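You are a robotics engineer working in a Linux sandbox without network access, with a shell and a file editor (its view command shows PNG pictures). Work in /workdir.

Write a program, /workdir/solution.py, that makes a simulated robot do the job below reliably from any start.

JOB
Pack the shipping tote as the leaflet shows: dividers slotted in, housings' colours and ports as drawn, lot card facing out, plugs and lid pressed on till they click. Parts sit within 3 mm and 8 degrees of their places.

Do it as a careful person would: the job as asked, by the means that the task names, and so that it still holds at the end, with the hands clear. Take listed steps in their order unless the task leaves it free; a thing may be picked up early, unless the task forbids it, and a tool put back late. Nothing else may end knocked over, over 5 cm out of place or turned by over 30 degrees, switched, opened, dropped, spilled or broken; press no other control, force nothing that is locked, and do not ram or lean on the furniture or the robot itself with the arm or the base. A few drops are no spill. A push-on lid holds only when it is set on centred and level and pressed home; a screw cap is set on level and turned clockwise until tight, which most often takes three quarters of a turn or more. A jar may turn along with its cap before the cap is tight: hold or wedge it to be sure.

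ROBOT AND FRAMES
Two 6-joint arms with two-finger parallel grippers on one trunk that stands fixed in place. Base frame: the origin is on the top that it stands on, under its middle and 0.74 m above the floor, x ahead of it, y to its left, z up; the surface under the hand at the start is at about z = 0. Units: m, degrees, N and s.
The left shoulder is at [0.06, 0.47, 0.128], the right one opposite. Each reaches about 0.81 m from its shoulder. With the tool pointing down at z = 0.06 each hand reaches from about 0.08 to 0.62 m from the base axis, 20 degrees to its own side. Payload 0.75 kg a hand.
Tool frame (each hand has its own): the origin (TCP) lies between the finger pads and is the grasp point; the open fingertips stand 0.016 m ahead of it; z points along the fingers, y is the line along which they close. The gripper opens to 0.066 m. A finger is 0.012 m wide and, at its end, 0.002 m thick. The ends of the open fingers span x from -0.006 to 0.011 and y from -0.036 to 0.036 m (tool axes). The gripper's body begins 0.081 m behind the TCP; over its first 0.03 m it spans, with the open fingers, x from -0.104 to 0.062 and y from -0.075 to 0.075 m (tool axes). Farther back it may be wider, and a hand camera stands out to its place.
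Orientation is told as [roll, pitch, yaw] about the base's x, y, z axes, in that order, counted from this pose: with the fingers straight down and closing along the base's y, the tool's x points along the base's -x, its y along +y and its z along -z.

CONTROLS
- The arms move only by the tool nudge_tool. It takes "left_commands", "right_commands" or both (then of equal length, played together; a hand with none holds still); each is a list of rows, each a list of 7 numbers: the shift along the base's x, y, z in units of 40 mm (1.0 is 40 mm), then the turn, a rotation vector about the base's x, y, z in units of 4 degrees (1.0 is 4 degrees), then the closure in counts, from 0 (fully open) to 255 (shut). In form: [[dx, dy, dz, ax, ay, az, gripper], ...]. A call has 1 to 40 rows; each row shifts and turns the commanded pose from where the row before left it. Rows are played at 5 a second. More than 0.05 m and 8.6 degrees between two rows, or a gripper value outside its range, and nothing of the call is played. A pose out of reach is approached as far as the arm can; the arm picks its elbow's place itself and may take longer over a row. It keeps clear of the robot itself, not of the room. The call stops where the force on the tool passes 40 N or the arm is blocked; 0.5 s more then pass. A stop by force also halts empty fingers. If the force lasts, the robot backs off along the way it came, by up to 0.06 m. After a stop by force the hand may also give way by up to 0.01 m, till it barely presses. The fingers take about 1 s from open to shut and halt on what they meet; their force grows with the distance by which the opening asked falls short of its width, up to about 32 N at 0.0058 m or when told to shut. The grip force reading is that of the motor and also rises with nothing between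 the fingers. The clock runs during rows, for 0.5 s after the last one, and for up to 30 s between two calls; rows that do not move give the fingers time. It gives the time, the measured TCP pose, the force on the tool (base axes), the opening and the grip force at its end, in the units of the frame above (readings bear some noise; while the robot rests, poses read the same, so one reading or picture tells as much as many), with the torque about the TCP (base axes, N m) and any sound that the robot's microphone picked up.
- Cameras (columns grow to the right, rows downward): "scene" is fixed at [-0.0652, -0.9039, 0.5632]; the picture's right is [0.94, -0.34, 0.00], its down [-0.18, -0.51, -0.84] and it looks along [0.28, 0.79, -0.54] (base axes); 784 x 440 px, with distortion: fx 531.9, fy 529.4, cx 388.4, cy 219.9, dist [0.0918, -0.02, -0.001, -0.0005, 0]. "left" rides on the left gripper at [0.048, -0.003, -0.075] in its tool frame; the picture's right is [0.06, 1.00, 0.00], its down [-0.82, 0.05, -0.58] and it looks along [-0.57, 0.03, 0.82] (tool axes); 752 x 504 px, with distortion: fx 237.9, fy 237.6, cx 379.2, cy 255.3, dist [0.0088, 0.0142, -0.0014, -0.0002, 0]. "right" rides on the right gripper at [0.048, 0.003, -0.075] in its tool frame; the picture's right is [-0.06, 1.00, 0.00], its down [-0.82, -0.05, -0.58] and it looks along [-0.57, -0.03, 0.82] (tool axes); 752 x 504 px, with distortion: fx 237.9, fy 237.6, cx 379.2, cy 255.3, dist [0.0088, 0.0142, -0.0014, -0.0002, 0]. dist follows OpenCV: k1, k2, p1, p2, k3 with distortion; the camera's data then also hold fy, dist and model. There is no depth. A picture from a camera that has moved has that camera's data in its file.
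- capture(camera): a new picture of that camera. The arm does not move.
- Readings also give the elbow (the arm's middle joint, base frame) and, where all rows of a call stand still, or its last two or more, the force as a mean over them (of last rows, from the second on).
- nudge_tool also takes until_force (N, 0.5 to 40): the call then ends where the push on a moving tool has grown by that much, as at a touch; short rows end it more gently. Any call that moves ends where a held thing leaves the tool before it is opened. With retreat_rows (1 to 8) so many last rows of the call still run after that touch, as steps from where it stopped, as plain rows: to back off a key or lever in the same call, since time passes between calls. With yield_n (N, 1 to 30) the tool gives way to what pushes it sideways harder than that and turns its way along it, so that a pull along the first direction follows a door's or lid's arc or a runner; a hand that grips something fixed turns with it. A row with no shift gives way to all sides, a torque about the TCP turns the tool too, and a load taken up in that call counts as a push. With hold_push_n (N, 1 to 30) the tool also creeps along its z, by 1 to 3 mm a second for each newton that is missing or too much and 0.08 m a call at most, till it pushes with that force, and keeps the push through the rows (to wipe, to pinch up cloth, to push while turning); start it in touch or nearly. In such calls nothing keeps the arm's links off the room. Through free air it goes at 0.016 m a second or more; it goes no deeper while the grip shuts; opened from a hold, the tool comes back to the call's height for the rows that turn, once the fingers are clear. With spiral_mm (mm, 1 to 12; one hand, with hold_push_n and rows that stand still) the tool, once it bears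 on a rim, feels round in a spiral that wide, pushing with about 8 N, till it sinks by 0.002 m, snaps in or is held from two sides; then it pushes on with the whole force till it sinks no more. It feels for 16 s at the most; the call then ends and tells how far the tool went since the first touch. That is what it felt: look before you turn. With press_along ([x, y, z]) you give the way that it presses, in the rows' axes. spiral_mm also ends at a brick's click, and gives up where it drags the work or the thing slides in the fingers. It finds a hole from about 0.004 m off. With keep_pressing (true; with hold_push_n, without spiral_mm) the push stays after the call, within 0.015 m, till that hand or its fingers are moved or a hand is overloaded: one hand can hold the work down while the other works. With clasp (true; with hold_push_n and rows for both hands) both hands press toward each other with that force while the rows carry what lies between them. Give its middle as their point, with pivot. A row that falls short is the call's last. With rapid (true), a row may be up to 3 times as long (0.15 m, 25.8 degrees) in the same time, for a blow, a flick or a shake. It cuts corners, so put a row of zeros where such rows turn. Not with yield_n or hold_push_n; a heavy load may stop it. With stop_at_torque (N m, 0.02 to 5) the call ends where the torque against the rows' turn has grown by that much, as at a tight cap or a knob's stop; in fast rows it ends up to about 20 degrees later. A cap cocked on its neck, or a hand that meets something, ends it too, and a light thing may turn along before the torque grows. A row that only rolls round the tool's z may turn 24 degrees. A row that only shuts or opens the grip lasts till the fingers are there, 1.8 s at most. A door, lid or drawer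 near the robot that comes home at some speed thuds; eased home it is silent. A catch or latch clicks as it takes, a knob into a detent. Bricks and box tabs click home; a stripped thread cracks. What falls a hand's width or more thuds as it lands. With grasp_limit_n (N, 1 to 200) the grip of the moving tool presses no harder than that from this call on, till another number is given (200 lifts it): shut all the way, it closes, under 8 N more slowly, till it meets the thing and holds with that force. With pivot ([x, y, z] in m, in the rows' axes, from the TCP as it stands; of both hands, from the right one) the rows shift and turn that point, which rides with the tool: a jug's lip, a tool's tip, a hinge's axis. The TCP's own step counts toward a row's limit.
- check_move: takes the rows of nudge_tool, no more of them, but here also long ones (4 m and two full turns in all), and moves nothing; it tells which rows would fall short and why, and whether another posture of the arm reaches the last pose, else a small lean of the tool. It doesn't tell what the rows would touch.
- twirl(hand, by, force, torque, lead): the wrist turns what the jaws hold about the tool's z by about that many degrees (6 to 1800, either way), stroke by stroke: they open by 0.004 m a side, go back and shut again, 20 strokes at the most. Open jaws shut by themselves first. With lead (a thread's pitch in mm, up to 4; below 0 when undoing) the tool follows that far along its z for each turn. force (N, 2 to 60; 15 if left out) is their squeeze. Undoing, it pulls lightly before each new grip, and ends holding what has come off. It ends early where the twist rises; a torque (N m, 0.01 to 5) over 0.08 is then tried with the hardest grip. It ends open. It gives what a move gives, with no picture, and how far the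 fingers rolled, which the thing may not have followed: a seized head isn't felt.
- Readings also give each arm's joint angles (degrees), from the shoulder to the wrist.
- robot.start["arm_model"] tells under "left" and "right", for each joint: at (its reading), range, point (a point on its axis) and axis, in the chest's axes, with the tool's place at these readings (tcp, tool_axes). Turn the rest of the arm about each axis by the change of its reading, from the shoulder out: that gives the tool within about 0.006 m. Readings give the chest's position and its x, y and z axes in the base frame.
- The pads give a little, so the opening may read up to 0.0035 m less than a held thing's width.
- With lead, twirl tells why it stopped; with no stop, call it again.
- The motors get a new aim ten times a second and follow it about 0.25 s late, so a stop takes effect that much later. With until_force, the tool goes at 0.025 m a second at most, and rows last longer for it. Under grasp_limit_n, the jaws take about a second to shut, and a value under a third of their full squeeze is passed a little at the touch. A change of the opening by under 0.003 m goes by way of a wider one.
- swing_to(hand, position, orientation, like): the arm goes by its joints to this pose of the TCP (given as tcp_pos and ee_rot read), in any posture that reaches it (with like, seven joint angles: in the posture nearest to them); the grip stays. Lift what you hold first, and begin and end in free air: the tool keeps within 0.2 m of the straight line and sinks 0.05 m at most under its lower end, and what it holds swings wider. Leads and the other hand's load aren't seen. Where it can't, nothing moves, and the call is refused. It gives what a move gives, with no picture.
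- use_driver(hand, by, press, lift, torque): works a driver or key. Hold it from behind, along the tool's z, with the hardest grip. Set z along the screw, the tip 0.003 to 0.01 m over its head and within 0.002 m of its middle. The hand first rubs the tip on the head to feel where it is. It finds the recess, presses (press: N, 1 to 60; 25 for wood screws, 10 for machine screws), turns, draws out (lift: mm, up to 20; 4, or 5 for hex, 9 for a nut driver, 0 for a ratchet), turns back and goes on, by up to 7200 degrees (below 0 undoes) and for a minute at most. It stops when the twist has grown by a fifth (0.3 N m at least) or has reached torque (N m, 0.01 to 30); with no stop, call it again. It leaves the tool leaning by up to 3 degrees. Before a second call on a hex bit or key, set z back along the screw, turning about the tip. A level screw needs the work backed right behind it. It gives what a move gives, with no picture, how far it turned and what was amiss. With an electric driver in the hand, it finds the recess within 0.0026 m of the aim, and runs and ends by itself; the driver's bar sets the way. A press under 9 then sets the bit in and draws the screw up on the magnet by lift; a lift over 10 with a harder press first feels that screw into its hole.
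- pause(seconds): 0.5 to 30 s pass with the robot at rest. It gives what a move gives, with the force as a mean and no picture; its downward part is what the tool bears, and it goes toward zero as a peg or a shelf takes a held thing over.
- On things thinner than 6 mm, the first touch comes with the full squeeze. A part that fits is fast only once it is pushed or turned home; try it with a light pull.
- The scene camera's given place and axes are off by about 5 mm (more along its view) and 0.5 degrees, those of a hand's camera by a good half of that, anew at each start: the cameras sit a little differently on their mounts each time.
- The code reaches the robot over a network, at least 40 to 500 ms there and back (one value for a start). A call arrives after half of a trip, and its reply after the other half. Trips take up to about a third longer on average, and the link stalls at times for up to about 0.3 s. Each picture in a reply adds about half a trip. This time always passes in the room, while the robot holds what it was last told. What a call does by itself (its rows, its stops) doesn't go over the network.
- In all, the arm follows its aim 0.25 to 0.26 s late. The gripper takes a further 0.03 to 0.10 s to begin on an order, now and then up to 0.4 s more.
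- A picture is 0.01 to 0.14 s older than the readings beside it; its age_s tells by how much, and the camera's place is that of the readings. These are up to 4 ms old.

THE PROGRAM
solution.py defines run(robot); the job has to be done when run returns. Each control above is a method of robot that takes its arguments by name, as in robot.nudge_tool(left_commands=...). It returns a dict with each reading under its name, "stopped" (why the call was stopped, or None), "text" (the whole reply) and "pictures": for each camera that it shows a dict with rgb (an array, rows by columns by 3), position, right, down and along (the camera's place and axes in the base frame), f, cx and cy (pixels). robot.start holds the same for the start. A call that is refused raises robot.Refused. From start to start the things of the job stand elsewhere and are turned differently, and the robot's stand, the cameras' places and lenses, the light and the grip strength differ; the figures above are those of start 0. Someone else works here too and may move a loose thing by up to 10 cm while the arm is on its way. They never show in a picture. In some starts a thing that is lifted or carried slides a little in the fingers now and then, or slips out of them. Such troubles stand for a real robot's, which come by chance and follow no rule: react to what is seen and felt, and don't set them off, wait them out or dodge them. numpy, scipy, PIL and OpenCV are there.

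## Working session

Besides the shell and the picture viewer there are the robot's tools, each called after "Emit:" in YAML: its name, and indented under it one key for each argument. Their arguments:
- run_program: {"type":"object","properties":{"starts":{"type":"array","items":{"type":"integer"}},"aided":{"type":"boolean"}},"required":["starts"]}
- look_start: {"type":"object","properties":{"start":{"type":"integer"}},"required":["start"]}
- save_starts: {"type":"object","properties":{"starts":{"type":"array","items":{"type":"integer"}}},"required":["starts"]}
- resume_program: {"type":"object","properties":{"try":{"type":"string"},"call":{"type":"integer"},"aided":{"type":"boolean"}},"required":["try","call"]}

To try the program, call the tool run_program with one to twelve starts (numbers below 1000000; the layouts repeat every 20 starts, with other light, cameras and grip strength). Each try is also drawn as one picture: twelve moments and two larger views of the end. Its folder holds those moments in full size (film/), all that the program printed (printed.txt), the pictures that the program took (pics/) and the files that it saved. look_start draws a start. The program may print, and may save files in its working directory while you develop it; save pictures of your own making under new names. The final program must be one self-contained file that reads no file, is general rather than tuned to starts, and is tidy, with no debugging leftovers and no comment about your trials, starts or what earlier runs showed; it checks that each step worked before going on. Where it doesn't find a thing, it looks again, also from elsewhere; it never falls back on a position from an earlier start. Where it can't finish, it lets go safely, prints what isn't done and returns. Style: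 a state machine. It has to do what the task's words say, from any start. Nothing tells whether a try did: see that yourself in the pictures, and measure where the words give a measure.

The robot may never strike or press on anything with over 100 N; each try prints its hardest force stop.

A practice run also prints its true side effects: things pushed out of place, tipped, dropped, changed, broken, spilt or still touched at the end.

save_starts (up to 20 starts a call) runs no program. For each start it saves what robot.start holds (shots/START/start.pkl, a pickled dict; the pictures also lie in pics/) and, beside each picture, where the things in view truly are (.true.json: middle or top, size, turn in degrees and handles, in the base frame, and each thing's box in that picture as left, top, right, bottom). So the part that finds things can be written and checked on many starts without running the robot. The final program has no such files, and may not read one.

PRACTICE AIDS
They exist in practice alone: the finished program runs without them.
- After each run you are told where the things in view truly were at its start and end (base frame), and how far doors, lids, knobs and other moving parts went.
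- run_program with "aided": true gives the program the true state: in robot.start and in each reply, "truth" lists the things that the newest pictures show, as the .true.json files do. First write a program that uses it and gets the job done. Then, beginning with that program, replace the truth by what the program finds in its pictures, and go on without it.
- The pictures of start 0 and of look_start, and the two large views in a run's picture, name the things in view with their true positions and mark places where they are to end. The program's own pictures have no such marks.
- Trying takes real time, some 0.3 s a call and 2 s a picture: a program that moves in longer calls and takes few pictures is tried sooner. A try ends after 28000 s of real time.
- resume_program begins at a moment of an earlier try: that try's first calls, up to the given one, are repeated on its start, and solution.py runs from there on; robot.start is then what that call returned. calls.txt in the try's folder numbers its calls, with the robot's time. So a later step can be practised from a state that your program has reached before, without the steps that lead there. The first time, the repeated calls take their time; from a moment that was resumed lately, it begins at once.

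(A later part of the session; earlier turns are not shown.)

```bash
cd /workdir && rm -rf src_025 && cp -r src src_025 && python3 - <<'E'
from ed import *
sub('20_',
'''    def distance(self, point):
        return self.shape.body.distance(apply(inverse(self.pose), point))
''',
'''    @property
    def on_edge(self):
        return bool(self.shape.colour & WHITE) and self.pose[2, 2] > 0.96

    def distance(self, point):
        return self.shape.body.distance(apply(inverse(self.pose), point))
''')
sub('60_',
'''def totes_in(view):''',
'''def wood_has_moved(before, after):
    """Whether much of the wood in a picture is where an earlier one showed bare table."""
    return any(before.share(after.locate(pixels[::9], WOOD_HEIGHT), TABLE) > 0.25
               for pixels in after.blobs(WOOD, 5000, opened=5, closed=15))


def totes_in(view):''')
sub('88_',
'''def nearest_alike(''',
'''def plumb(part):
    """A part's pose, but for the lean of a standing plate, which would jam it in its slot."""
    lean = np.arcsin(part.pose[2, 1]) if part.on_edge else 0
    return turned_about(part.pose, part.middle, -lean * part.pose[:3, 0])


def nearest_alike(''',
'''        """Takes the fingers down to a part, looking twice on the way; tells if it is there."""
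        arm = leg.arm
        part.pose = leg.source
        self.hover(arm, part.pose @ leg.grasp)
        if not self.measure(arm, self.scene.look(arm), part, 3):
            return False
        if length(difference(part.pose, leg.source)[:3]) > 0.012:
            return False
        arm.asked_opening = (leg.grip.width if leg.slides
                             else self.opening(part.pose @ leg.grasp, leg.grip.width, part))
        arm.move(raised(part.pose @ leg.grasp, 0.024))
        if not self.measure(arm, self.scene.look(arm), part, 1):
            return False
        goal = part.pose @ leg.grasp
''',
'''        """Takes the fingers down to a part; gives the view from above, or None if it is gone."""
        arm = leg.arm
        part.pose = leg.source
        self.hover(arm, plumb(part) @ leg.grasp)
        view = self.scene.look(arm)
        if not self.measure(arm, view, part, 3):
            return None
        if length(difference(part.pose, leg.source)[:3]) > 0.012:
            return None
        goal = plumb(part) @ leg.grasp
        width = leg.grip.width
        arm.asked_opening = width if leg.slides else self.opening(goal, width, part)
        arm.move(raised(goal, 0.024))
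        if not self.measure(arm, self.scene.look(arm), part, 1):
            return None
        goal = plumb(part) @ leg.grasp
''',
'''goal[2, 3] - 0.5 * MM)
        return True
''','''goal[2, 3] - 0.5 * MM)
        return view
''',
'''        """Grips a part and lifts it; tells if it has it."""
        if not (self.reach(part, leg) and self.take(leg.arm, part, leg.grip)):
            return False
        self.scene.forget(part)
        if not leg.wants_only_a_push:
            leg.arm.move(raised(leg.arm.tool, HOVER), 0.08)
        return True
''',
'''        """Grips a part and lifts it; tells if it has it, and has not lifted the rack too."""
        arm, before = leg.arm, self.reach(part, leg)
        if not (before and self.take(arm, part, leg.grip)):
            return False
        self.scene.forget(part)
        gripped = arm.tool
        if not leg.wants_only_a_push:
            arm.move(raised(gripped, HOVER), 0.08)
        if part.on_edge and wood_has_moved(before, self.scene.look(arm)):
            arm.move(gripped, 0.04)
            self.release(arm)
            self.scene.remember(part)
        return bool(arm.held)
''')
sub('90_',
'''        if length(off.mean(0)) > room or length(off).max() > 1.5 * room:
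            return False
''',
'''        leans = place.shape is CARD and abs(off[:, 1]).max() > 2.6 * MM
        if leans or length(off.mean(0)) > room or length(off).max() > 1.5 * room:
            return False
''')
E
sed -n 150,160p src/30_vision.py
cat >> dev/x4.py <<'E'
_whm=wood_has_moved
def wood_has_moved(b,a):
    r=_whm(b,a);log('NOTE wood' if r else '   wood',*['%d:%.2f'%(len(p),b.share(a.locate(p[::9],WOOD_HEIGHT),TABLE)) for p in a.blobs(WOOD,5000,opened=5,closed=15)]);return r
E
cat > dev/c2.py <<'E'
STEPS=STEPS[:2]+STEPS[5:6]
_plumb=plumb
hook(Handler,'pick',lambda s,r,part,leg:part.shape is CARD and G.update(n=G.get('n',0)+1))
def plumb(part):
    p=_plumb(part)
    if part.shape is CARD and not G.get('n'):
        w=min(G['p'].scene.wood,key=lambda w:w.distance(part.middle));out=np.sign((part.middle-w.middle)@p[:3,1])
        return turned_about(p,part.middle+0.015*UP,-out*10*DEG*p[:3,0])
    return p
E
python3 build.py dev/wrap.py dev/x4.py dev/c2.py
```

```text
        mask = (self.classes & colour > 0).astype(np.uint8) & self.free
        for kind, size in ((cv2.MORPH_CLOSE, closed), (cv2.MORPH_OPEN, opened)):
            mask = cv2.morphologyEx(mask, kind, np.ones((size, size), np.uint8))
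        count, labels, stats, _ = cv2.connectedComponentsWithStats(mask)
        for label in range(1, count):
            left, top, width, height, area = stats[label]
            if area >= least:
                inside = labels[top:top + height, left:left + width] == label
                yield np.argwhere(inside)[:, ::-1] + (left, top)

    def footprint(self, pixels, height):
```

Emit:
run_program:
  starts: [42,41,43,36]
  aided: true

```text
start 42: the program ran to its end; ended at 355 s after 245 calls; force stops 0; side effects: none; picture: runs/026_start42/film.png
truly, at the start (base frame, m): shipping tote middle [0.341, 0.057, 0.025], turned -84.0 degrees; long divider middle [0.366, 0.378, 0.021], turned -84.0 degrees; short divider middle [0.332, 0.374, 0.021], turned -84.0 degrees; short divider middle [0.298, 0.37, 0.021], turned -84.0 degrees; lot card middle [0.264, 0.366, 0.025], turned -84.0 degrees; valve housing middle [0.366, -0.139, 0.011], turned 147.0 degrees; valve housing middle [0.494, -0.281, 0.011], turned -122.0 degrees; valve housing middle [0.475, -0.018, 0.011], turned 53.0 degrees; valve housing middle [0.383, -0.502, 0.011], turned -82.0 degrees; valve housing middle [0.253, -0.245, 0.011], turned -49.0 degrees; valve housing middle [0.417, -0.284, 0.011], turned -175.0 degrees; port plug middle [0.353, -0.259, 0.011], turned 77.0 degrees; port plug middle [0.199, -0.059, 0.011], turned -173.0 degrees; port plug middle [0.544, -0.358, 0.011], turned 132.0 degrees; port plug middle [0.315, -0.204, 0.011], turned -28.0 degrees; port plug middle [0.295, -0.136, 0.011], turned -32.0 degrees
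truly, at the end (base frame, m): shipping tote middle [0.347, 0.055, 0.025], turned -83.0 degrees; long divider middle [0.355, 0.056, 0.025], turned -83.0 degrees; short divider middle [0.36, 0.018, 0.025], turned 7.0 degrees; short divider middle [0.35, 0.094, 0.025], turned 7.0 degrees; lot card middle [0.276, 0.046, 0.028], turned -84.0 degrees; valve housing middle [0.366, -0.139, 0.011], turned 147.0 degrees; valve housing middle [0.494, -0.281, 0.011], turned -122.0 degrees; valve housing middle [0.475, -0.018, 0.011], turned 53.0 degrees; valve housing middle [0.383, -0.502, 0.011], turned -82.0 degrees; valve housing middle [0.253, -0.245, 0.011], turned -49.0 degrees; valve housing middle [0.417, -0.284, 0.011], turned -175.0 degrees; port plug middle [0.353, -0.259, 0.011], turned 77.0 degrees; port plug middle [0.199, -0.059, 0.011], turned -173.0 degrees; port plug middle [0.544, -0.358, 0.011], turned 132.0 degrees; port plug middle [0.315, -0.204, 0.011], turned -28.0 degrees; port plug middle [0.295, -0.136, 0.011], turned -32.0 degrees
The tote is packed.

start 41: the program ran to its end; ended at 493 s after 275 calls; force stops 0; side effects: none; picture: runs/026_start41/film.png
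truly, at the start (base frame, m): shipping tote middle [0.285, 0.075, 0.025], turned 120.0 degrees; long divider middle [0.239, 0.353, 0.021], turned -58.0 degrees; short divider middle [0.21, 0.335, 0.021], turned -58.0 degrees; short divider middle [0.181, 0.318, 0.021], turned -58.0 degrees; lot card middle [0.152, 0.3, 0.025], turned -58.0 degrees; valve housing middle [0.147, -0.336, 0.011], turned -109.0 degrees; valve housing middle [0.258, -0.46, 0.011], turned -168.0 degrees; valve housing middle [0.332, -0.288, 0.011], turned -168.0 degrees; valve housing middle [0.54, -0.326, 0.011], turned 138.0 degrees; valve housing middle [0.08, -0.143, 0.011], turned 71.0 degrees; valve housing middle [0.1, -0.055, 0.011], turned 137.0 degrees; port plug middle [0.31, -0.181, 0.011], turned 31.0 degrees; port plug middle [0.243, -0.103, 0.011], turned 13.0 degrees; port plug middle [0.417, -0.152, 0.011], turned 85.0 degrees; port plug middle [0.294, -0.131, 0.011], turned -138.0 degrees; port plug middle [0.142, -0.252, 0.011], turned 169.0 degrees
truly, at the end (base frame, m): shipping tote middle [0.288, 0.071, 0.025], turned 120.0 degrees; long divider middle [0.281, 0.067, 0.025], turned -60.0 degrees; short divider middle [0.3, 0.035, 0.025], turned -150.0 degrees; short divider middle [0.262, 0.1, 0.025], turned -150.0 degrees; lot card middle [0.154, 0.3, 0.025], turned -57.0 degrees; valve housing middle [0.147, -0.336, 0.011], turned -109.0 degrees; valve housing middle [0.258, -0.46, 0.011], turned -168.0 degrees; valve housing middle [0.332, -0.288, 0.011], turned -168.0 degrees; valve housing middle [0.54, -0.326, 0.011], turned 138.0 degrees; valve housing middle [0.08, -0.143, 0.011], turned 71.0 degrees; valve housing middle [0.1, -0.055, 0.011], turned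 137.0 degrees; port plug middle [0.31, -0.181, 0.011], turned 31.0 degrees; port plug middle [0.243, -0.103, 0.011], turned 13.0 degrees; port plug middle [0.417, -0.152, 0.011], turned 85.0 degrees; port plug middle [0.294, -0.131, 0.011], turned -138.0 degrees; port plug middle [0.142, -0.252, 0.011], turned 169.0 degrees
Not done: lot card

start 43: the program ran to its end; ended at 836 s after 436 calls; force stops 0; side effects: none; picture: runs/026_start43/film.png
truly, at the start (base frame, m): shipping tote middle [0.31, 0.083, 0.025], turned -89.0 degrees; long divider middle [0.28, 0.337, 0.021], turned -115.0 degrees; short divider middle [0.249, 0.352, 0.021], turned -115.0 degrees; short divider middle [0.218, 0.366, 0.021], turned -115.0 degrees; lot card middle [0.188, 0.381, 0.025], turned -115.0 degrees; valve housing middle [0.113, -0.035, 0.011], turned 127.0 degrees; valve housing middle [0.496, -0.469, 0.011], turned 58.0 degrees; valve housing middle [0.346, -0.153, 0.011], turned 9.0 degrees; valve housing middle [0.155, -0.343, 0.011], turned 141.0 degrees; valve housing middle [0.454, 0.01, 0.011], turned -103.0 degrees; valve housing middle [0.154, -0.138, 0.011], turned 91.0 degrees; port plug middle [0.297, -0.241, 0.011], turned 78.0 degrees; port plug middle [0.486, -0.178, 0.011], turned 64.0 degrees; port plug middle [0.378, -0.212, 0.011], turned 129.0 degrees; port plug middle [0.326, -0.077, 0.011], turned -138.0 degrees; port plug middle [0.381, -0.299, 0.011], turned -93.0 degrees
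truly, at the end (base frame, m): shipping tote middle [0.305, 0.468, 0.038], turned -8.0 degrees; long divider middle [0.307, 0.477, 0.037], turned -8.0 degrees; lot card middle [0.179, 0.022, 0.001], turned -83.0 degrees; valve housing middle [0.113, -0.035, 0.011], turned 127.0 degrees; valve housing middle [0.496, -0.469, 0.011], turned 58.0 degrees; valve housing middle [0.346, -0.153, 0.011], turned 9.0 degrees; valve housing middle [0.155, -0.343, 0.011], turned 141.0 degrees; valve housing middle [0.454, 0.01, 0.011], turned -103.0 degrees; valve housing middle [0.154, -0.138, 0.011], turned 91.0 degrees; port plug middle [0.297, -0.241, 0.011], turned 78.0 degrees; port plug middle [0.486, -0.178, 0.011], turned 64.0 degrees; port plug middle [0.378, -0.212, 0.011], turned 129.0 degrees; port plug middle [0.326, -0.077, 0.011], turned -138.0 degrees; port plug middle [0.381, -0.299, 0.011], turned -93.0 degrees; port plug middle [0.251, -0.38, 0.011], turned 44.0 degrees; tote lid middle [0.451, 0.455, 0.014], turned 70.0 degrees
The lot card is not in its place.
Not done: lot card

start 36: the program ran to its end; ended at 734 s after 403 calls; force stops 0; side effects: none; picture: runs/026_start36/film.png
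truly, at the start (base frame, m): shipping tote middle [0.216, 0.084, 0.025], turned 78.0 degrees; long divider middle [0.291, 0.43, 0.021], turned -87.0 degrees; short divider middle [0.257, 0.428, 0.021], turned -87.0 degrees; short divider middle [0.223, 0.426, 0.021], turned -87.0 degrees; lot card middle [0.189, 0.425, 0.025], turned -87.0 degrees; valve housing middle [0.128, -0.127, 0.011], turned -177.0 degrees; valve housing middle [0.354, -0.053, 0.011], turned -104.0 degrees; valve housing middle [0.458, 0.057, 0.011], turned 126.0 degrees; valve housing middle [0.433, -0.241, 0.011], turned -32.0 degrees; valve housing middle [0.186, -0.244, 0.011], turned -159.0 degrees; valve housing middle [0.224, -0.133, 0.011], turned 71.0 degrees; port plug middle [0.474, -0.097, 0.011], turned 46.0 degrees; port plug middle [0.279, -0.371, 0.011], turned 35.0 degrees; port plug middle [0.488, -0.319, 0.011], turned -29.0 degrees; port plug middle [0.62, -0.221, 0.011], turned -26.0 degrees; port plug middle [0.171, -0.172, 0.011], turned 119.0 degrees
truly, at the end (base frame, m): shipping tote middle [0.216, 0.086, 0.025], turned 78.0 degrees; long divider middle [0.208, 0.088, 0.025], turned -102.0 degrees; short divider middle [0.216, 0.125, 0.025], turned -12.0 degrees; short divider middle [0.199, 0.051, 0.025], turned -12.0 degrees; lot card middle [0.078, 0.091, 0.02], turned -11.0 degrees; valve housing middle [0.128, -0.127, 0.011], turned -177.0 degrees; valve housing middle [0.354, -0.053, 0.011], turned -104.0 degrees; valve housing middle [0.458, 0.057, 0.011], turned 126.0 degrees; valve housing middle [0.433, -0.241, 0.011], turned -32.0 degrees; valve housing middle [0.186, -0.244, 0.011], turned -159.0 degrees; valve housing middle [0.224, -0.133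, 0.011], turned 71.0 degrees; port plug middle [0.474, -0.097, 0.011], turned 46.0 degrees; port plug middle [0.279, -0.371, 0.011], turned 35.0 degrees; port plug middle [0.488, -0.319, 0.011], turned -29.0 degrees; port plug middle [0.171, -0.172, 0.011], turned 119.0 degrees; port plug middle [0.2, -0.304, 0.011], turned 143.0 degrees
Not done: lot card
```

```bash
cd /workdir && ./ev 026_start42 026_start41 026_start43 026_start36 | cut -c1-1800; grep -h wood runs/026_*/log.txt | grep -v 'leaf' | tr '\n' ' '
```

```text
== 026_start42
| 54 longL c0.0 l0: [68 insert: the long divider SLIP] EX77+ longL shorL shorL | 188 lotL c0.6 l0: <203 read> [205 insert: the lot card has turned in the fingers] <208 carry INSERT l 1.0> <212 read> s222 S ok [245 The tote is packed.]
== 026_start41
 longL shorL | 122 shorL c0.1 l0: s155 S ok | 184 lotL c9.0 l30: <195 wood 18558:0.59> | 198 lotL c8.8 l30: m!200 | 204 lotL c8.9 l30: m!206 | 210 lotL c8.8 l30: m!212 | 216 lotL c8.9 l30: m!218 | 222 lotL c8.9 l30: m!224 | 228 lotL c8.9 l30: m!230 | 234 lotL c8.9 l30: m!236 | 240 lotL c8.9 l30: m!242 | 246 lotL c8.9 l30: m!248 | 252 lotL c8.9 l30: m!254 | 258 lotL c8.9 l30: m!260 | 264 lotL c8.9 l30: m!266 | 270 lotL c8.9 l30: m!274 [275 Not done: lot card]
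== 026_start43
 longL shorL shorL | 163 lotL c11.7 l30: [166 pick: the left arm was stopped: it fell short] | 169 lotL c11.0 l30: [172 pick: the left arm was stopped: it fell short] | 175 lotL c13.4 l30: <184 wood 26458:0.51> | 187 lotL c11.2 l30: <198 read> h!203 S p!229 p!232 [232 The lot card is not in its place.] EX239+ BAD239 | 239 lotL c1.2 l0: <249 read> [251 insert: the tote is not where it was] <257 carry INSERT l 1.1> <260 read> [262 insert: the tote is not where it was] <267 carry INSERT l 0.0> <271 read> [273 insert: the tote is not where it was] <278 carry HAND_OVER l 6.6> <290 carry HAND_OVER r 7.8> h!293 <302 carry INSERT l 1.3> <306 read> h!308 h!311 h!317 s318 h!321 h!324 s328 h!331 [331 insert: the tote is not where it was] <334 carry INSERT l 0.3> <337 read> h!339 [339 insert: the lot card has turned in the fingers] <342 carry INSERT l 0.9> <345 read> h!347 h!350 s357 h!360 h!363 s368 h!371 h!374 s378 h!381 [381 insert: the tote is not where it was] <384 carry HAND_OVER l 10.2> h!386 <402 carry HAND_OVER r 14.8> <421 carry INSERT l 1.3> [427 insert: the lot card's print cannot be made out] [436 Not done: lot card]
== 026_start36
 longL shorL shorL | 168 lotL c10.6 l30: [183 insert: the lot card's print cannot be made out] <187 carry INSERT l 3.1> [193 insert: the lot card's print cannot be made out] <197 carry INSERT l 2.9> [203 insert: the lot card's print cannot be made out] <207 carry INSERT l 3.0> [213 insert: the lot card's print cannot be made out] <217 carry INSERT l 3.1> [219 insert: the lot card SLIPers] EX236- EX250+ <250 drag [23.4 71.2]> m!252 EX266- | 270 lotL c10.3 l44 PASS FALLEN: EX288+ | 288 lotL c10.3 l44 PASS FALLEN: [300 hand_over: the lot card SLIPe] EX309+ | 309 lotL c10.3 l44 PASS FALLEN: EX324+ | 324 lotL c10.5 l45 PASS FALLEN: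 EX340+ | 340 lotL c11.0 l46 PASS FALLEN: EX355+ | 355 lotL c10.2 l45 PASS FALLEN: <381 carry INSERT r 1.5> <390 read> [392 insert: the lot card has turned in the fingers] [403 Not done: lot card]
 65    wood 39670:0.01 101    wood 41878:0.01 138    wood 28419:0.00 178    wood 37268:0.03  59    wood 32726:0.00  96    wood 41618:0.00 136    wood 43196:0.01 195 NOTE wood 18558:0.59  67    wood 33696:0.00 118    wood 41134:0.01 158    wood 20482:0.01 197    wood 26324:0.02  61    wood 29008:0.01 101    wood 39299:0.01 135    wood 27751:0.00 184 NOTE wood 26458:0.51 195    wood 43333:0.02 
```

```bash
cd /workdir && ./lg 026_start41 184 212 130 | grep -v ' tote '; cat > /tmp/a.py <<'E'
import sys;sys.path.insert(0,'/workdir/dev')
from rp import *
run='026_start41';L=recs(run)
for n in (186,188,195,200,206,212):
    print(n,truth(L,n,'card','holder',ymax=9))
ims,lab=fits(run,(186,188,200,206),out=370,margin=25)
mont(ims[:12],lab[:12],4) if 0 else None
import inspect;print(inspect.signature(mont))
mont(ims[:12],labels=lab[:12],cols=4)
E
rm -f v/m.png; cat mont.py; python3 /tmp/a.py
```

```text
184 remember lot (146,298,25 y-56) 
184 CHOOSE t=295 lot (146,298,25 y-56) [ 0. -80.2] left cost 9.0 lean 30 
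186 measure left 0.86 50 [ 0.4 0.5 0. -0.7 -0. 0.1] 
188 measure left 0.91 73 [ 0.7 -0. 0.2 0.1 -0.4 0.1] 
193 grip 1.3
195 NOTE wood 18558:0.59
198 remember lot (148,297,25 y-56) 
198 CHOOSE t=318 lot (148,297,25 y-56) [ 0. -80.2] left cost 8.8 lean 30 
200 measure left 0.69 22 [ 9.6 -1.9 -0.3 -0.1 0. 0.9] FAIL
202 remember lot (145,297,24 y123) unsure
204 remember lot (146,297,26 y-56) 
204 CHOOSE t=329 lot (146,297,26 y-56) [ 0. -80.2] left cost 8.9 lean 30 
206 remember lot (146,297,24 y123) unsure
206 measure left 1.00 20 [-0.5 2.4 -0. -0. -0. -0.1] FAIL
208 remember lot (145,298,24 y123) unsure
210 remember lot (146,297,26 y-56) 
210 CHOOSE t=343 lot (146,297,26 y-56) [ 0. -80.2] left cost 8.8 lean 30 
212 measure left 0.34 20 [-0.7 -0. -0.1 -0.1 0. 4.3] FAIL
import cv2,numpy as np,sys
def mont(files,cols,out,scale=1.0,labels=None):
    ims=[cv2.imread(f) if isinstance(f,str) else f for f in files]
    ims=[cv2.resize(i,None,fx=scale,fy=scale,interpolation=cv2.INTER_AREA if scale<1 else cv2.INTER_CUBIC) for i in ims]
    h=max(i.shape[0] for i in ims);w=max(i.shape[1] for i in ims)
    rows=(len(ims)+cols-1)//cols
    M=np.zeros((rows*h,cols*w,3),np.uint8)
    for k,i in enumerate(ims):
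        i=i.copy()
        if labels: cv2.putText(i,str(labels[k]),(5,18),0,0.6,(0,255,255),2)
        M[(k//cols)*h:(k//cols)*h+i.shape[0],(k%cols)*w:(k%cols)*w+i.shape[1]]=i
    cv2.imwrite(out,M)
186 lot [153 299  25] y-57 t0 z[ 5 45]
188 lot [153 299  25] y-57 t0 z[ 5 45]
195 lot [155 300  84] y-57 t10 z[ 64 104]
200 lot [154 300  25] y-57 t9 z[ 5 45]
206 lot [154 300  25] y-57 t9 z[ 5 45]
212 lot [154 300  25] y-57 t9 z[ 5 45]
(files, cols, out, scale=1.0, labels=None)Traceback (most recent call last):
  File "/tmp/a.py", line 9, in <module>
    mont(ims[:12],labels=lab[:12],cols=4)
    ~~~~^^^^^^^^^^^^^^^^^^^^^^^^^^^^^^^^^
TypeError: mont() missing 1 required positional argument: 'out'
```

```bash
cd /workdir && cat > /tmp/a.py <<'E'
import sys;sys.path.insert(0,'/workdir/dev')
from rp import *
run='026_start41';L=recs(run)
m=loadrun(run);m.KEEP=lambda n:False;ims=[];lab=[]
bm=m.best_match
def g(v,t,*a):
    r=bm(v,t,*a)
    if v.n in (186,188,200,204,206,212):
        ims.append(zoom(m,v,[m.Thing(t.shape,r.pose)],400,25));lab.append('%d %.2f w%.2f'%(v.n,r.share,r.weakest))
    return r
m.best_match=g
replay(m,run,213)
mont(ims,3,'/workdir/v/m.png',1,lab)
E
rm -f v/m.png; python3 /tmp/a.py; sed -n 160,300p src/30_vision.py
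```

```text
    def footprint(self, pixels, height):
        """The pose, length and width of the rectangle round a patch that lies at a height."""
        outline = cv2.convexHull(pixels.astype(np.int32))[:, 0]
        return rectangle(self.locate(outline, height))

    def overlap(self, pixels, points):
        """How well, from 0 to 1, the hull of a patch and that of points cover each other."""
        square = np.array(list(product((-2, 2), repeat=2)))
        a, b = (cv2.convexHull((p[:, None] + square).reshape(-1, 2).astype(np.float32))
                for p in (pixels, np.clip(self.project(points), -9000, 9000)))
        both = max(cv2.intersectConvexConvex(a, b)[0], 0)
        return both / (cv2.contourArea(a) + cv2.contourArea(b) - both)

    def search(self, block, colour, pose, covariance, rim=0.006, rounds=7):
        """The pose near a guess at which a block's outline best encloses a colour."""
        votes = np.where(self.classes & colour > 0, 1.0, -1.0) * self.free
        sums = np.pad(np.cumsum(votes, axis=1), ((1, 1), (1, 0)))
        random = np.random.default_rng(0)
        root = np.linalg.cholesky(covariance + 1e-12 * np.eye(6))
        draws = random.normal(size=(500, 6))
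        for _ in range(rounds):
            poses = pose @ motion(draws @ root.T)
            inside = self._enclosed(sums, block, 0, poses)
            score = 1.7 * inside - 0.7 * self._enclosed(sums, block, rim, poses)
            score -= 0.002 * abs(score).max() * (draws ** 2).sum(1)
            best = draws[np.argsort(-score)[:20]]
            scatter = np.linalg.cholesky(np.cov(best.T) + 1e-5 * np.eye(6))
            parents = best[random.integers(8, size=150)]
            draws = np.vstack([best[:4], parents + random.normal(size=(150, 6)) @ scatter.T * 0.8])
        return pose @ motion(root @ best[0])

    def _enclosed(self, sums, block, grown, poses):
        """Sums the votes within a block's outline for many poses, along that outline."""
        start, end, face, side = (np.array(part) for part in zip(*block.borders()))
        start, end = (p + grown * np.sign(p - block.middle) * (1, 1, 0) for p in (start, end))
        rotations, origins = poses[:, :3, :3], poses[:, :3, 3]
        toward = np.einsum("kji,kj->ki", rotations, self.eye - origins)[:, None] - start
        sense = 1.0 * ((toward * side).sum(-1) > 0) - ((toward * face).sum(-1) > 0)
        which, border = np.nonzero(sense)
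        points = np.linspace(start, end, 13, axis=1)[border] @ rotations[which].transpose(0, 2, 1)
        pixels = self.project(points + origins[which, None])
        rows = np.clip(pixels[..., 1], 0, self.size[1] - 1)
        middle = (pixels[:, 1:] + pixels[:, :-1]) / 2 + (0.5, 1)
        index = np.rint(np.clip(middle, 0, self.size + (0, 1))).astype(int)
        parts = (sums[index[..., 1], index[..., 0]] * np.diff(rows)).sum(1)
        return np.bincount(which, parts * sense[which, border], len(poses))

    def _visible(self, edges, pose, screens):
        """The edge points in sight, about 5 pixels apart, and the way out at each."""
        toward = apply(inverse(pose), self.eye) - edges["at"]
        distance = length(toward)
        keep = np.arange(len(edges)) % np.clip(np.rint(distance / 0.05), 1, 4) == 0
        edges, toward, distance = edges[keep], toward[keep], distance[keep]
        facing = np.einsum("nfi,ni->nf", edges["face"], toward) / distance[:, None]
        breadth = facing * edges["depth"] * self.focal[0] / distance[:, None]
        plain, away = breadth > 1.8, (facing < 0) | (breadth < 0.3) & (edges["depth"] > 0)
        outline = plain.any(1) & away.any(1) & ~edges["painted"]
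        crease = plain.all(1) & (edges["lighter"] != 0) & ~edges["painted"]
        face, side = edges["face"][:, 0], edges["face"][:, 1]
        outward = side + face * (1.0 * outline - crease)[:, None]
        edges["not_outer"][crease] = 0
        edges["lighter"][outline & (edges["not_outer"] > 0)] = 0
        points = apply(pose, edges["at"])
        keep = outline | crease | edges["painted"] & (facing[:, 0] > 0.2)
        keep &= self.shows(self.project(points))
        for place, block in screens:
            into = inverse(pose if place is None else place)
            keep[keep] = ~block.hides(apply(into, points[keep]), apply(into, self.eye), 1.2 * MM)
        return edges[keep], outward[keep]

    def _match(self, edges, pixels, normals, reach):
        """How far along its normal each edge point is seen, and whether it is seen."""
        pace = 0.5 if reach.max() < 8 else 1.0
        steps = np.arange(-np.ceil(reach.max()) - 3, np.ceil(reach.max()) + 3.1, pace)
        grid = pixels[:, None] + steps[:, None] * normals[:, None]
        along = normals[:, None, ::-1] * (1.3, -1.3)
        colours = sum(cv2.remap(self.image, (grid + k * along).astype(np.float32), None,
                                cv2.INTER_CUBIC, borderMode=cv2.BORDER_REPLICATE)
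                      for k in (-1, 0, 1)) / 3
        slope = np.gradient(colours, pace, axis=1)
        lighter = edges["lighter"][:, None]
        strength = np.where(lighter == 0, length(slope), -lighter * slope[..., 0])
        classes, gap = self._at(self.classes, grid), int(2 / pace)
        inner = np.roll(classes & edges["inner"][:, None] > 0, gap // 2, axis=1)
        inner |= np.roll(inner, gap // 2, axis=1) | np.roll(inner, gap, axis=1)
        outer = np.roll(classes & edges["not_outer"][:, None] == 0, -gap, axis=1)
        before, after = np.roll(strength, 1, axis=1), np.roll(strength, -1, axis=1)
        peaks = (strength >= before) & (strength > after) & (strength > 2.2) & inner
        peaks &= (abs(steps) <= reach[:, None]) & self.shows(grid, 2)
        score = (peaks * strength / (abs(strength) + 8) * (0.3 + outer)
                 * np.exp(-(steps / reach[:, None]) ** 2))
        at = np.arange(len(edges)), score.argmax(1)
        bulge = np.minimum(before[at] - 2 * strength[at] + after[at], -1e-6)
        between = np.clip(0.5 * (before[at] - after[at]) / bulge, -1, 1)
        return steps[at[1]] + pace * between, score[at] > 0

    def fit(self, edges, guess, covariance, screens=(), start=None, reach=12.0):
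        """The pose at which edges lie on those of the picture, given a guess's covariance.

        Screens are (pose, block) pairs that may hide edges; those with no pose
        belong to the thing itself. Reach is how far to seek, in pixels.
        """
        pose = guess if start is None else start
        prior = np.linalg.inv(covariance)
        for limit in [r for r in (reach, reach * 0.7, reach * 0.45, reach * 0.3) if r > 3] + [3, 2.2]:
            seen, outward = self._visible(edges, pose, screens)
            if len(seen) < 5:
                return Fit(pose, covariance)
            at = seen["at"]
            pixels = self.project(apply(pose, at))
            rates = np.stack([self.project(apply(pose, at + 1e-5 * axis)) - pixels
                              for axis in np.eye(3)], axis=-1) / 1e-5
            normals = unit(np.einsum("nij,nj->ni", rates, seen["run"]))[:, ::-1] * (1, -1)
            normals *= np.sign(np.einsum("ni,nij,nj->n", normals, rates, outward))[:, None]
            pull = np.einsum("ni,nij->nj", normals, rates)
            slopes = np.c_[pull, np.cross(at, pull)]
            doubt = np.sqrt(((slopes @ covariance) * slopes).sum(1))
            grain = np.maximum(length(pull) * self.SHAPE_DOUBT, 1)
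            gaps, found = self._match(seen, pixels, normals,
                                      np.minimum(2.2 * grain + 3 * doubt, limit * grain))
            gaps, slopes = gaps / grain, slopes / grain[:, None]
            drawn, step = as_step(inverse(guess) @ pose), np.zeros(6)
            trust = 1 / (0.3 ** 2 * (1.5 + found.sum() / 40))
            for scale in np.linspace(limit / 2, limit / 4.5, 6):
                weights = trust * found / (1 + ((gaps - slopes @ step) / scale) ** 2) ** 2
                information = prior + slopes.T @ (weights[:, None] * slopes)
                step = np.linalg.solve(information, slopes.T @ (weights * gaps) - prior @ drawn)
            pose = pose @ motion(step)
        agree = found & (abs(gaps - slopes @ step) < 1.1)
        says = unit(pull) ** 2
        weakest = ((agree @ says + 5) / (says.sum(0) + 5)).min()
        return Fit(pose, np.linalg.inv(information), agree.mean(), int(agree.sum()), weakest)
```

View /workdir/v/m.png

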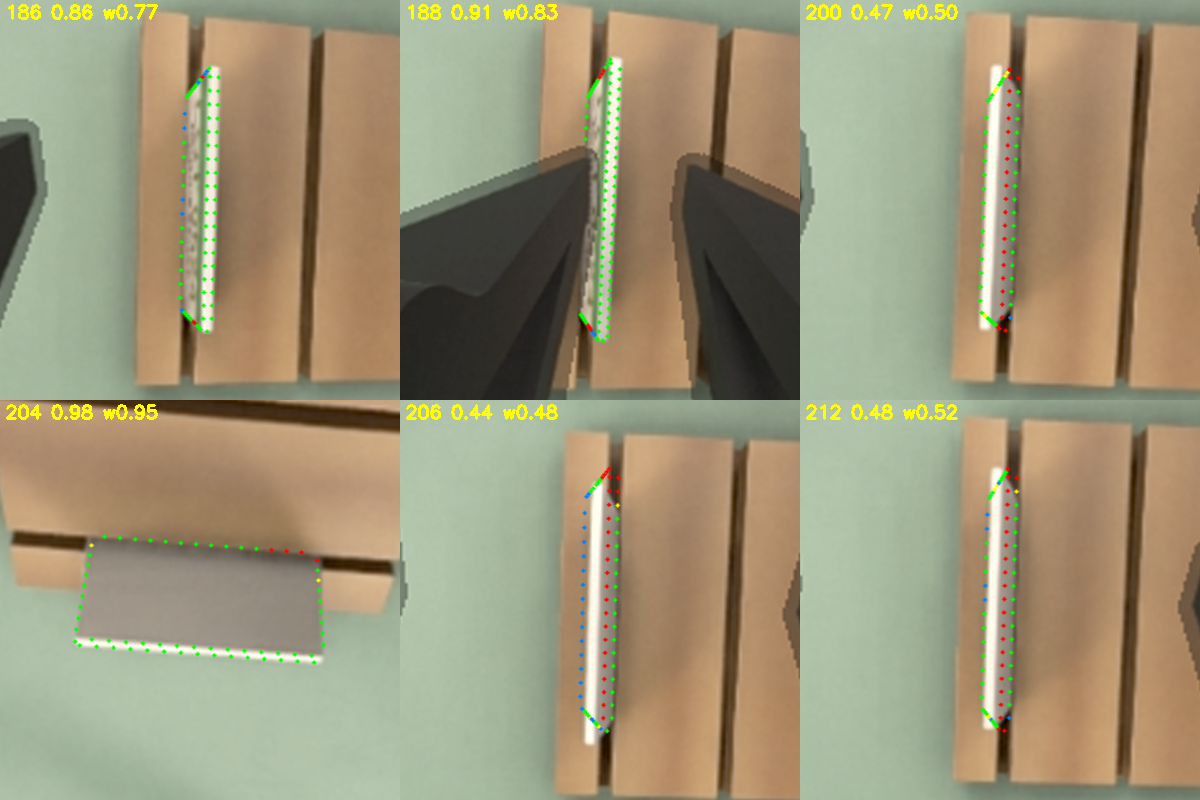

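```bash
cd /workdir && ./lg 026_start43 163 252 190 | grep -v ' tote .*\[' ; cat > /tmp/a.py <<'E'
import sys;sys.path.insert(0,'/workdir/dev')
from rp import *
run='026_start43';L=recs(run)
for n in range(198,252):
    if L[n][0]=='capture': print(n,truth(L,n,'card','shipping',ymax=9))
E
python3 /tmp/a.py
```

```text
163 remember lot (179,382,25 y-114) 
163 CHOOSE t=274 lot (179,382,25 y-114) [ 0. -80.2] left cost 11.7 lean 30 
165 measure left 0.92 23 [ 0.7 0.7 0. -0.3 0.4 0. ] 
166 TEXT ["left hand out of reach, approached as far as the arm can: row 3 (row 3: the arm would meet the robot's body; short by 0.007 m and 0.0 degrees)"]
166 PRINT pick: the left arm was stopped: it fell short
169 CHOOSE t=290 lot (180,381,25 y-114) [ 0. -80.2] left cost 11.0 lean 30 
171 measure left 0.98 46 [ 0.5 1.2 0.3 2.3 -0.1 0. ] 
172 TEXT ["left hand out of reach, approached as far as the arm can: row 4 (row 4: the arm would meet the robot's body; short by 0.006 m and 0.0 degrees)"]
172 PRINT pick: the left arm was stopped: it fell short
175 CHOOSE t=302 lot (180,380,26 y-114) [ 0. -80.2] left cost 13.4 lean 30 
177 measure left 0.91 51 [-0.3 -2. 0.1 -2.1 -0.4 -0.4] 
179 measure left 0.94 72 [ 0.3 0.3 0.3 -0.3 -0.1 0.3] 
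182 grip 1.4
184 NOTE wood 26458:0.51
187 remember lot (179,381,26 y-114) 
187 CHOOSE t=324 lot (179,381,26 y-114) [ 0. -80.2] left cost 11.2 lean 30 
189 measure left 0.96 50 [-1.6 5.8 0.5 8. 3. -0. ] 
191 measure left 0.98 65 [ 1.5 0.6 0.2 0.8 -1. 0.3] 
193 grip 1.4
195 wood 43333:0.02
196 at [-0.5 0.3 56.8 -0.3 1.4 -0.5] F [-1.1 3.9 -1.8] w1.4 
198 held right 1.00 23 [ 0.5 0.2 -0.1 0.6 -1.4 0.5] 
198 NOTE read
199 held right 1.00 23 [-0.1 -0.8 -0.5 0.1 -0.1 0. ] 
200 held left 0.88 44 [-0. 0.6 -0. -0.8 -0. -0.7] 
201 at [-0.2 -0.1 20.8 0. -0.4 0.2] F [ 0.8 -0.4 0.6] w1.4 
202 held right 0.94 16 [ 0.2 -0.1 -0.2 -0. -0.4 0.1] 
203 held left 0.39 20 [-0. -0.1 -0. -0.1 -0. -0. ] FAIL
204 at [-0.6 -0.1 16. 0.1 -0.7 0.2] F [ 0.6 -0.3 0.5] w1.4 
205 at [-1. 0.1 12.9 -0. -0.4 0.1] F [ 0.3 1.1 -0.6] w1.4 
206 at [ 0.5 0.1 14.4 -0. -0.9 0. ] F [ 1.6 -3.5 -0.7] w1.4 
207 at [ 0.6 -0.2 12.9 -0.1 -1. -0. ] F [ 0.5 -0.2 0.8] w1.4 
208 at [-0.4 -0.3 7. -0.3 -0.5 -0.1] F [ 0.7 -1.2 1. ] w1.4 
209 at [-1.2 -0.6 -0.6 -0.4 -0. -0.2] F [-0.8 2. 6. ] w1.4 {'push': 4, }
210 at [-1.2 -0.6 -0.5 -0.4 -0. -0.2] F [-0.5 0.3 1.2] w1.4 
210 SEAT True {'feel': False}
214 packed 0.85 45 [ 0. -2.2 0.6 3.4 -0.2 0.1] 
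214 notsits lot card [ 0. -80.2]
217 packed 0.88 38 [-0.9 -0.7 -0.6 5. 0.4 0.3] 
217 notsits lot card [ 0. -80.2]
220 packed 0.90 37 [-0.2 -1.9 -0. 3.6 -0.7 -0.2] 
220 notsits lot card [ 0. -80.2]
223 packed 0.58 25 [-0.7 -1.6 -0.7 2.6 0.4 0.3] 
223 notsits lot card [ 0. -80.2]
226 packed 0.77 33 [-0.9 -1.6 -0.6 2.9 0. 0.1] 
226 notsits lot card [ 0. -80.2]
229 packed 0.25 2 [ 0.2 -0.3 0.1 0.4 0.1 -0.4] FAIL
229 notsits lot card [ 0. -80.2]
232 packed 0.71 5 [-0.4 -1.2 -0. 1.5 -0.5 1.4] FAIL
232 notsits lot card [ 0. -80.2]
232 PRINT The lot card is not in its place.
239 remember lot (238,81,29 y-87) 
239 EXAMINE [316.3 83.4 0. ] lot (238,81,29 y-87)
239 CHECK False 1
239 CHOOSE t=433 lot (238,81,29 y-87) [ 0. -80.2] left cost 1.2 lean 0 
241 measure left 0.92 46 [-0.8 -2.9 1.2 -4.3 0.5 -0.2] 
243 measure left 0.93 43 [-0.2 0.2 0. -0.4 0.8 -0.5] 
245 grip 2.0
246 at [-2.5 6.2 51.7 16.4 1.1 0.1] F [ 0.2 -0.5 -5.7] w4.8 
247 at [ 0.5 -0.8 66.7 0.2 -0.2 0.3] F [-1.5 2.5 -4. ] w3.1 
249 held right 0.91 20 [-2.9 0. 3.2 -0.2 4.5 0.2] 
249 NOTE read
250 tote right FAIL 0.27 128
250 tote right FAIL 0.34 160
250 tote right FAIL 0.36 167
250 tote right FAIL 0.27 128
250 held right 0.91 20 [ 0.3 -0.1 0. -0.3 0.2 0.2] 
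251 tote left FAIL 0.12 19
251 tote left FAIL 0.27 52
251 tote left FAIL 0.19 37
251 tote left FAIL 0.12 19
251 held left 0.69 57 [ 0. -0.1 0. 0. 0. 0.2] 
251 PRINT insert: the tote is not where it was
198 shipping [308  82  25] y-89 t0 z[ 0 50] | lot [236  81  83] y-90 t1 z[ 63 104]
199 shipping [308  82  25] y-89 t0 z[ 0 50] | lot [236  81  83] y-90 t1 z[ 63 104]
200 shipping [308  82  25] y-89 t0 z[ 0 50] | lot [236  81  83] y-90 t1 z[ 63 104]
202 shipping [308  82  25] y-89 t0 z[ 0 50] | lot [237  82  48] y-89 t1 z[28 69]
203 shipping [308  82  25] y-89 t0 z[ 0 50] | lot [237  82  48] y-89 t1 z[27 68]
214 shipping [311  82  25] y-88 t0 z[ 0 50] | lot [238  81  28] y-88 t8 z[ 8 48]
217 shipping [311  82  25] y-88 t0 z[ 0 50] | lot [238  81  28] y-88 t8 z[ 8 48]
220 shipping [311  82  25] y-88 t0 z[ 0 50] | lot [238  81  28] y-88 t8 z[ 8 48]
223 shipping [311  82  25] y-88 t0 z[ 0 50] | lot [238  81  28] y-88 t8 z[ 8 48]
226 shipping [311  82  25] y-88 t0 z[ 0 50] | lot [238  81  28] y-88 t8 z[ 8 48]
229 shipping [311  82  25] y-88 t0 z[ 0 50] | lot [238  81  28] y-88 t8 z[ 8 48]
232 shipping [311  82  25] y-88 t0 z[ 0 50] | lot [238  81  28] y-88 t8 z[ 8 48]
235 shipping [311  82  25] y-88 t0 z[ 0 50] | lot [238  81  28] y-88 t8 z[ 8 48]
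237 shipping [311  82  25] y-88 t0 z[ 0 50] | lot [238  81  28] y-88 t8 z[ 8 48]
239 shipping [311  82  25] y-88 t0 z[ 0 50] | lot [238  81  28] y-88 t8 z[ 8 48]
241 shipping [311  82  25] y-88 t0 z[ 0 50] | lot [238  81  28] y-88 t8 z[ 8 48]
243 shipping [311  82  25] y-88 t0 z[ 0 50] | lot [238  81  28] y-88 t8 z[ 8 48]
249 shipping [301  80  56] y-88 t25 z[  0 111] | lot [236  79  93] y-88 t11 z[ 73 113]
250 shipping [302  80  55] y-88 t25 z[  0 111] | lot [236  79  93] y-88 t10 z[ 73 113]
251 shipping [302  80  55] y-88 t25 z[  0 110] | lot [236  79  93] y-88 t9 z[ 73 113]
```

```bash
cd /workdir && ./lg 026_start36 168 204 150 | grep -v ' tote .*\[' ; ./lg 026_start42 196 224 150 | grep -v ' tote .*\['; cat dev/k7.py; rm -f v/m.png; python3 dev/k7.py 026_start36:181,183,191,193 026_start42:201,203,204,205
```

```text
168 remember lot (186,423,26 y-87) 
168 CHOOSE t=263 lot (186,423,26 y-87) [ 0. -80.2] left cost 10.6 lean 30 
171 measure left 1.00 22 [ 0.4 -1.1 -0. -0.2 0.3 -0.1] 
173 measure left 0.90 35 [0.5 2. 0.1 2.5 0. 0.1] 
176 grip 1.2
178 wood 37268:0.03
179 at [ 2.7 -1.1 58.2 0.7 -0.7 0.1] F [0.2 1.1 1. ] w1.2 
181 held right 0.95 20 [ 1.6 1.8 -1.4 0.8 -0.3 0.3] 
182 at [ -4.8 2.8 59.6 82.5 -2.6 150.1] F [-1.3 1.1 -0.4] w1.2 
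183 held right 0.95 21 [ 0.2 -3.4 -1.6 -1. -0.7 0.2] 
183 PRINT insert: the lot card's print cannot be made out
184 at [ -8.2 4.4 116.1 83.2 -4.2 149. ] F [ 0.4 -0.8 -0.8] w1.2 
187 NOTE carry INSERT l 3.1
189 at [ 1.3 3.2 58.9 1.2 -0.5 -0. ] F [-1.5 2.2 0.4] w1.2 
191 held right 0.95 21 [ 2.1 1.5 -0.5 0.2 -1. -0.1] 
193 held right 0.92 23 [-0.3 -2.1 -1.3 -0.4 -0.2 -0.1] 
193 PRINT insert: the lot card's print cannot be made out
197 NOTE carry INSERT l 2.9
199 at [ 1.6 -0.8 56.9 0.9 -0.9 0.1] F [-1.6 1. 0.2] w1.2 
201 held right 1.00 21 [ 2.1 1. -0.1 -0. -0.5 0. ] 
203 held right 0.96 24 [-0.4 -1.2 -1. -0.1 -0.1 -0.2] 
203 PRINT insert: the lot card's print cannot be made out
197 wood 26324:0.02
198 at [-2.6 0.2 58. -0.6 1.4 -0. ] F [-1.6 3.4 0. ] w1.5 
200 held right 1.00 23 [-1.9 1.7 2.3 0.9 1.1 0.5] 
201 at [ 3.9 -4.7 59.2 -2.8 3.5 -9.4] F [ 0.4 -0.1 1.1] w1.5 
202 held right 1.00 21 [-0.2 1.6 1. 0.4 0.5 -0.1] 
203 at [ -4.4 2.6 64.5 -6.7 -1.6 -179.2] F [-0.2 0.3 0.4] w1.5 
203 NOTE read
204 held right 1.00 24 [-1.1 0.9 -1.2 0.6 -0.2 -0.3] 
205 held left 0.60 44 [ 0. 0.8 0. 2.2 0. -0.3] 
205 PRINT insert: the lot card has turned in the fingers
208 NOTE carry INSERT l 1.0
210 at [-5.6 -3.5 58.7 -0.5 1. -0.2] F [-1.6 1.4 0.1] w1.5 
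212 held right 0.96 23 [-0.4 -0.2 0.1 -0.1 0.1 0.1] 
212 NOTE read
213 held right 0.96 23 [ 0.4 0.2 -0.2 -0.2 0.1 0. ] 
214 held left 0.69 53 [ 0. -1.2 0. -0.7 -0. -0.4] 
215 at [ 0.9 2.6 18.4 0.2 -0.1 0.3] F [-0.9 -0.2 0.7] w1.5 
216 held right 0.96 22 [-0.9 -0.3 -0. 0. -0.1 0.1] 
217 held left 0.66 51 [-0. 0.2 -0. -0.3 0. 0.1] 
218 at [-1.7 0.5 13.4 -0.5 0.3 0.2] F [0. 1.5 0.2] w1.5 
219 at [ 0.5 0.6 15. -0.5 -0.4 0.1] F [ 0.9 -2. -1.3] w1.5 
220 at [ 0.7 0.6 11. -0.8 0.1 -0. ] F [-1.4 2.9 0.3] w1.5 
221 at [ 1.4 0.9 10.5 -0.8 0.2 -0. ] F [-1.6 4.2 3.1] w1.5 
222 at [ 1.5 1. 10.4 -0.8 0.2 -0. ] F [-2.2 4.8 4.1] w1.5 
222 SEAT False {'feel': False}
223 at [ 1.6 3.1 52.4 -0.3 0.2 -0. ] F [ 0.2 0.4 -1.1] w1.5 
224 held right 0.96 22 [ 1.6 1. 0.8 -0. 0. -0.1] 
"zooms on the card at these calls"
import sys;sys.path.insert(0,'/workdir/dev')
from rp import *
ims=[];lab=[]
for a in sys.argv[1:]:
    run,ns=a.split(':');L=recs(run)
    for n in map(int,ns.split(',')):
        mm,k,r=L[n];T={t['name']:np.array(t['centre']) for l in L[:n+1] for t in l[2].get('truth',[])}
        p=r['pictures'][k['camera']];d=np.array(p['position'])-T['lot card']
        x=np.array([p['right'],p['down'],p['along']])@-d;px=x[:2]/x[2]*p['f']+(p['cx'],p['cy'])
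        ims.append(cv2.resize(cv2.getRectSubPix(pic(run,n),(150,150),tuple(px.tolist())),(300,300),interpolation=cv2.INTER_CUBIC));lab.append('%s:%d %s %s'%(run[9:],n,k['camera'][0],(d*100).astype(int)))
mont(ims,5,'v/m.png',1,lab)Traceback (most recent call last):
  File "/workdir/dev/k7.py", line 9, in <module>
    p=r['pictures'][k['camera']];d=np.array(p['position'])-T['lot card']
                    ~^^^^^^^^^^
KeyError: 'camera'
```

View /workdir/v/m.png

```text
The path /workdir/v/m.png does not exist. Please provide a valid path.
```

```bash
cd /workdir && rm -f v/m.png; python3 dev/k7.py 026_start36:181,183,191,193,201 026_start42:200,202,204,205
```

```text
(no output)
```

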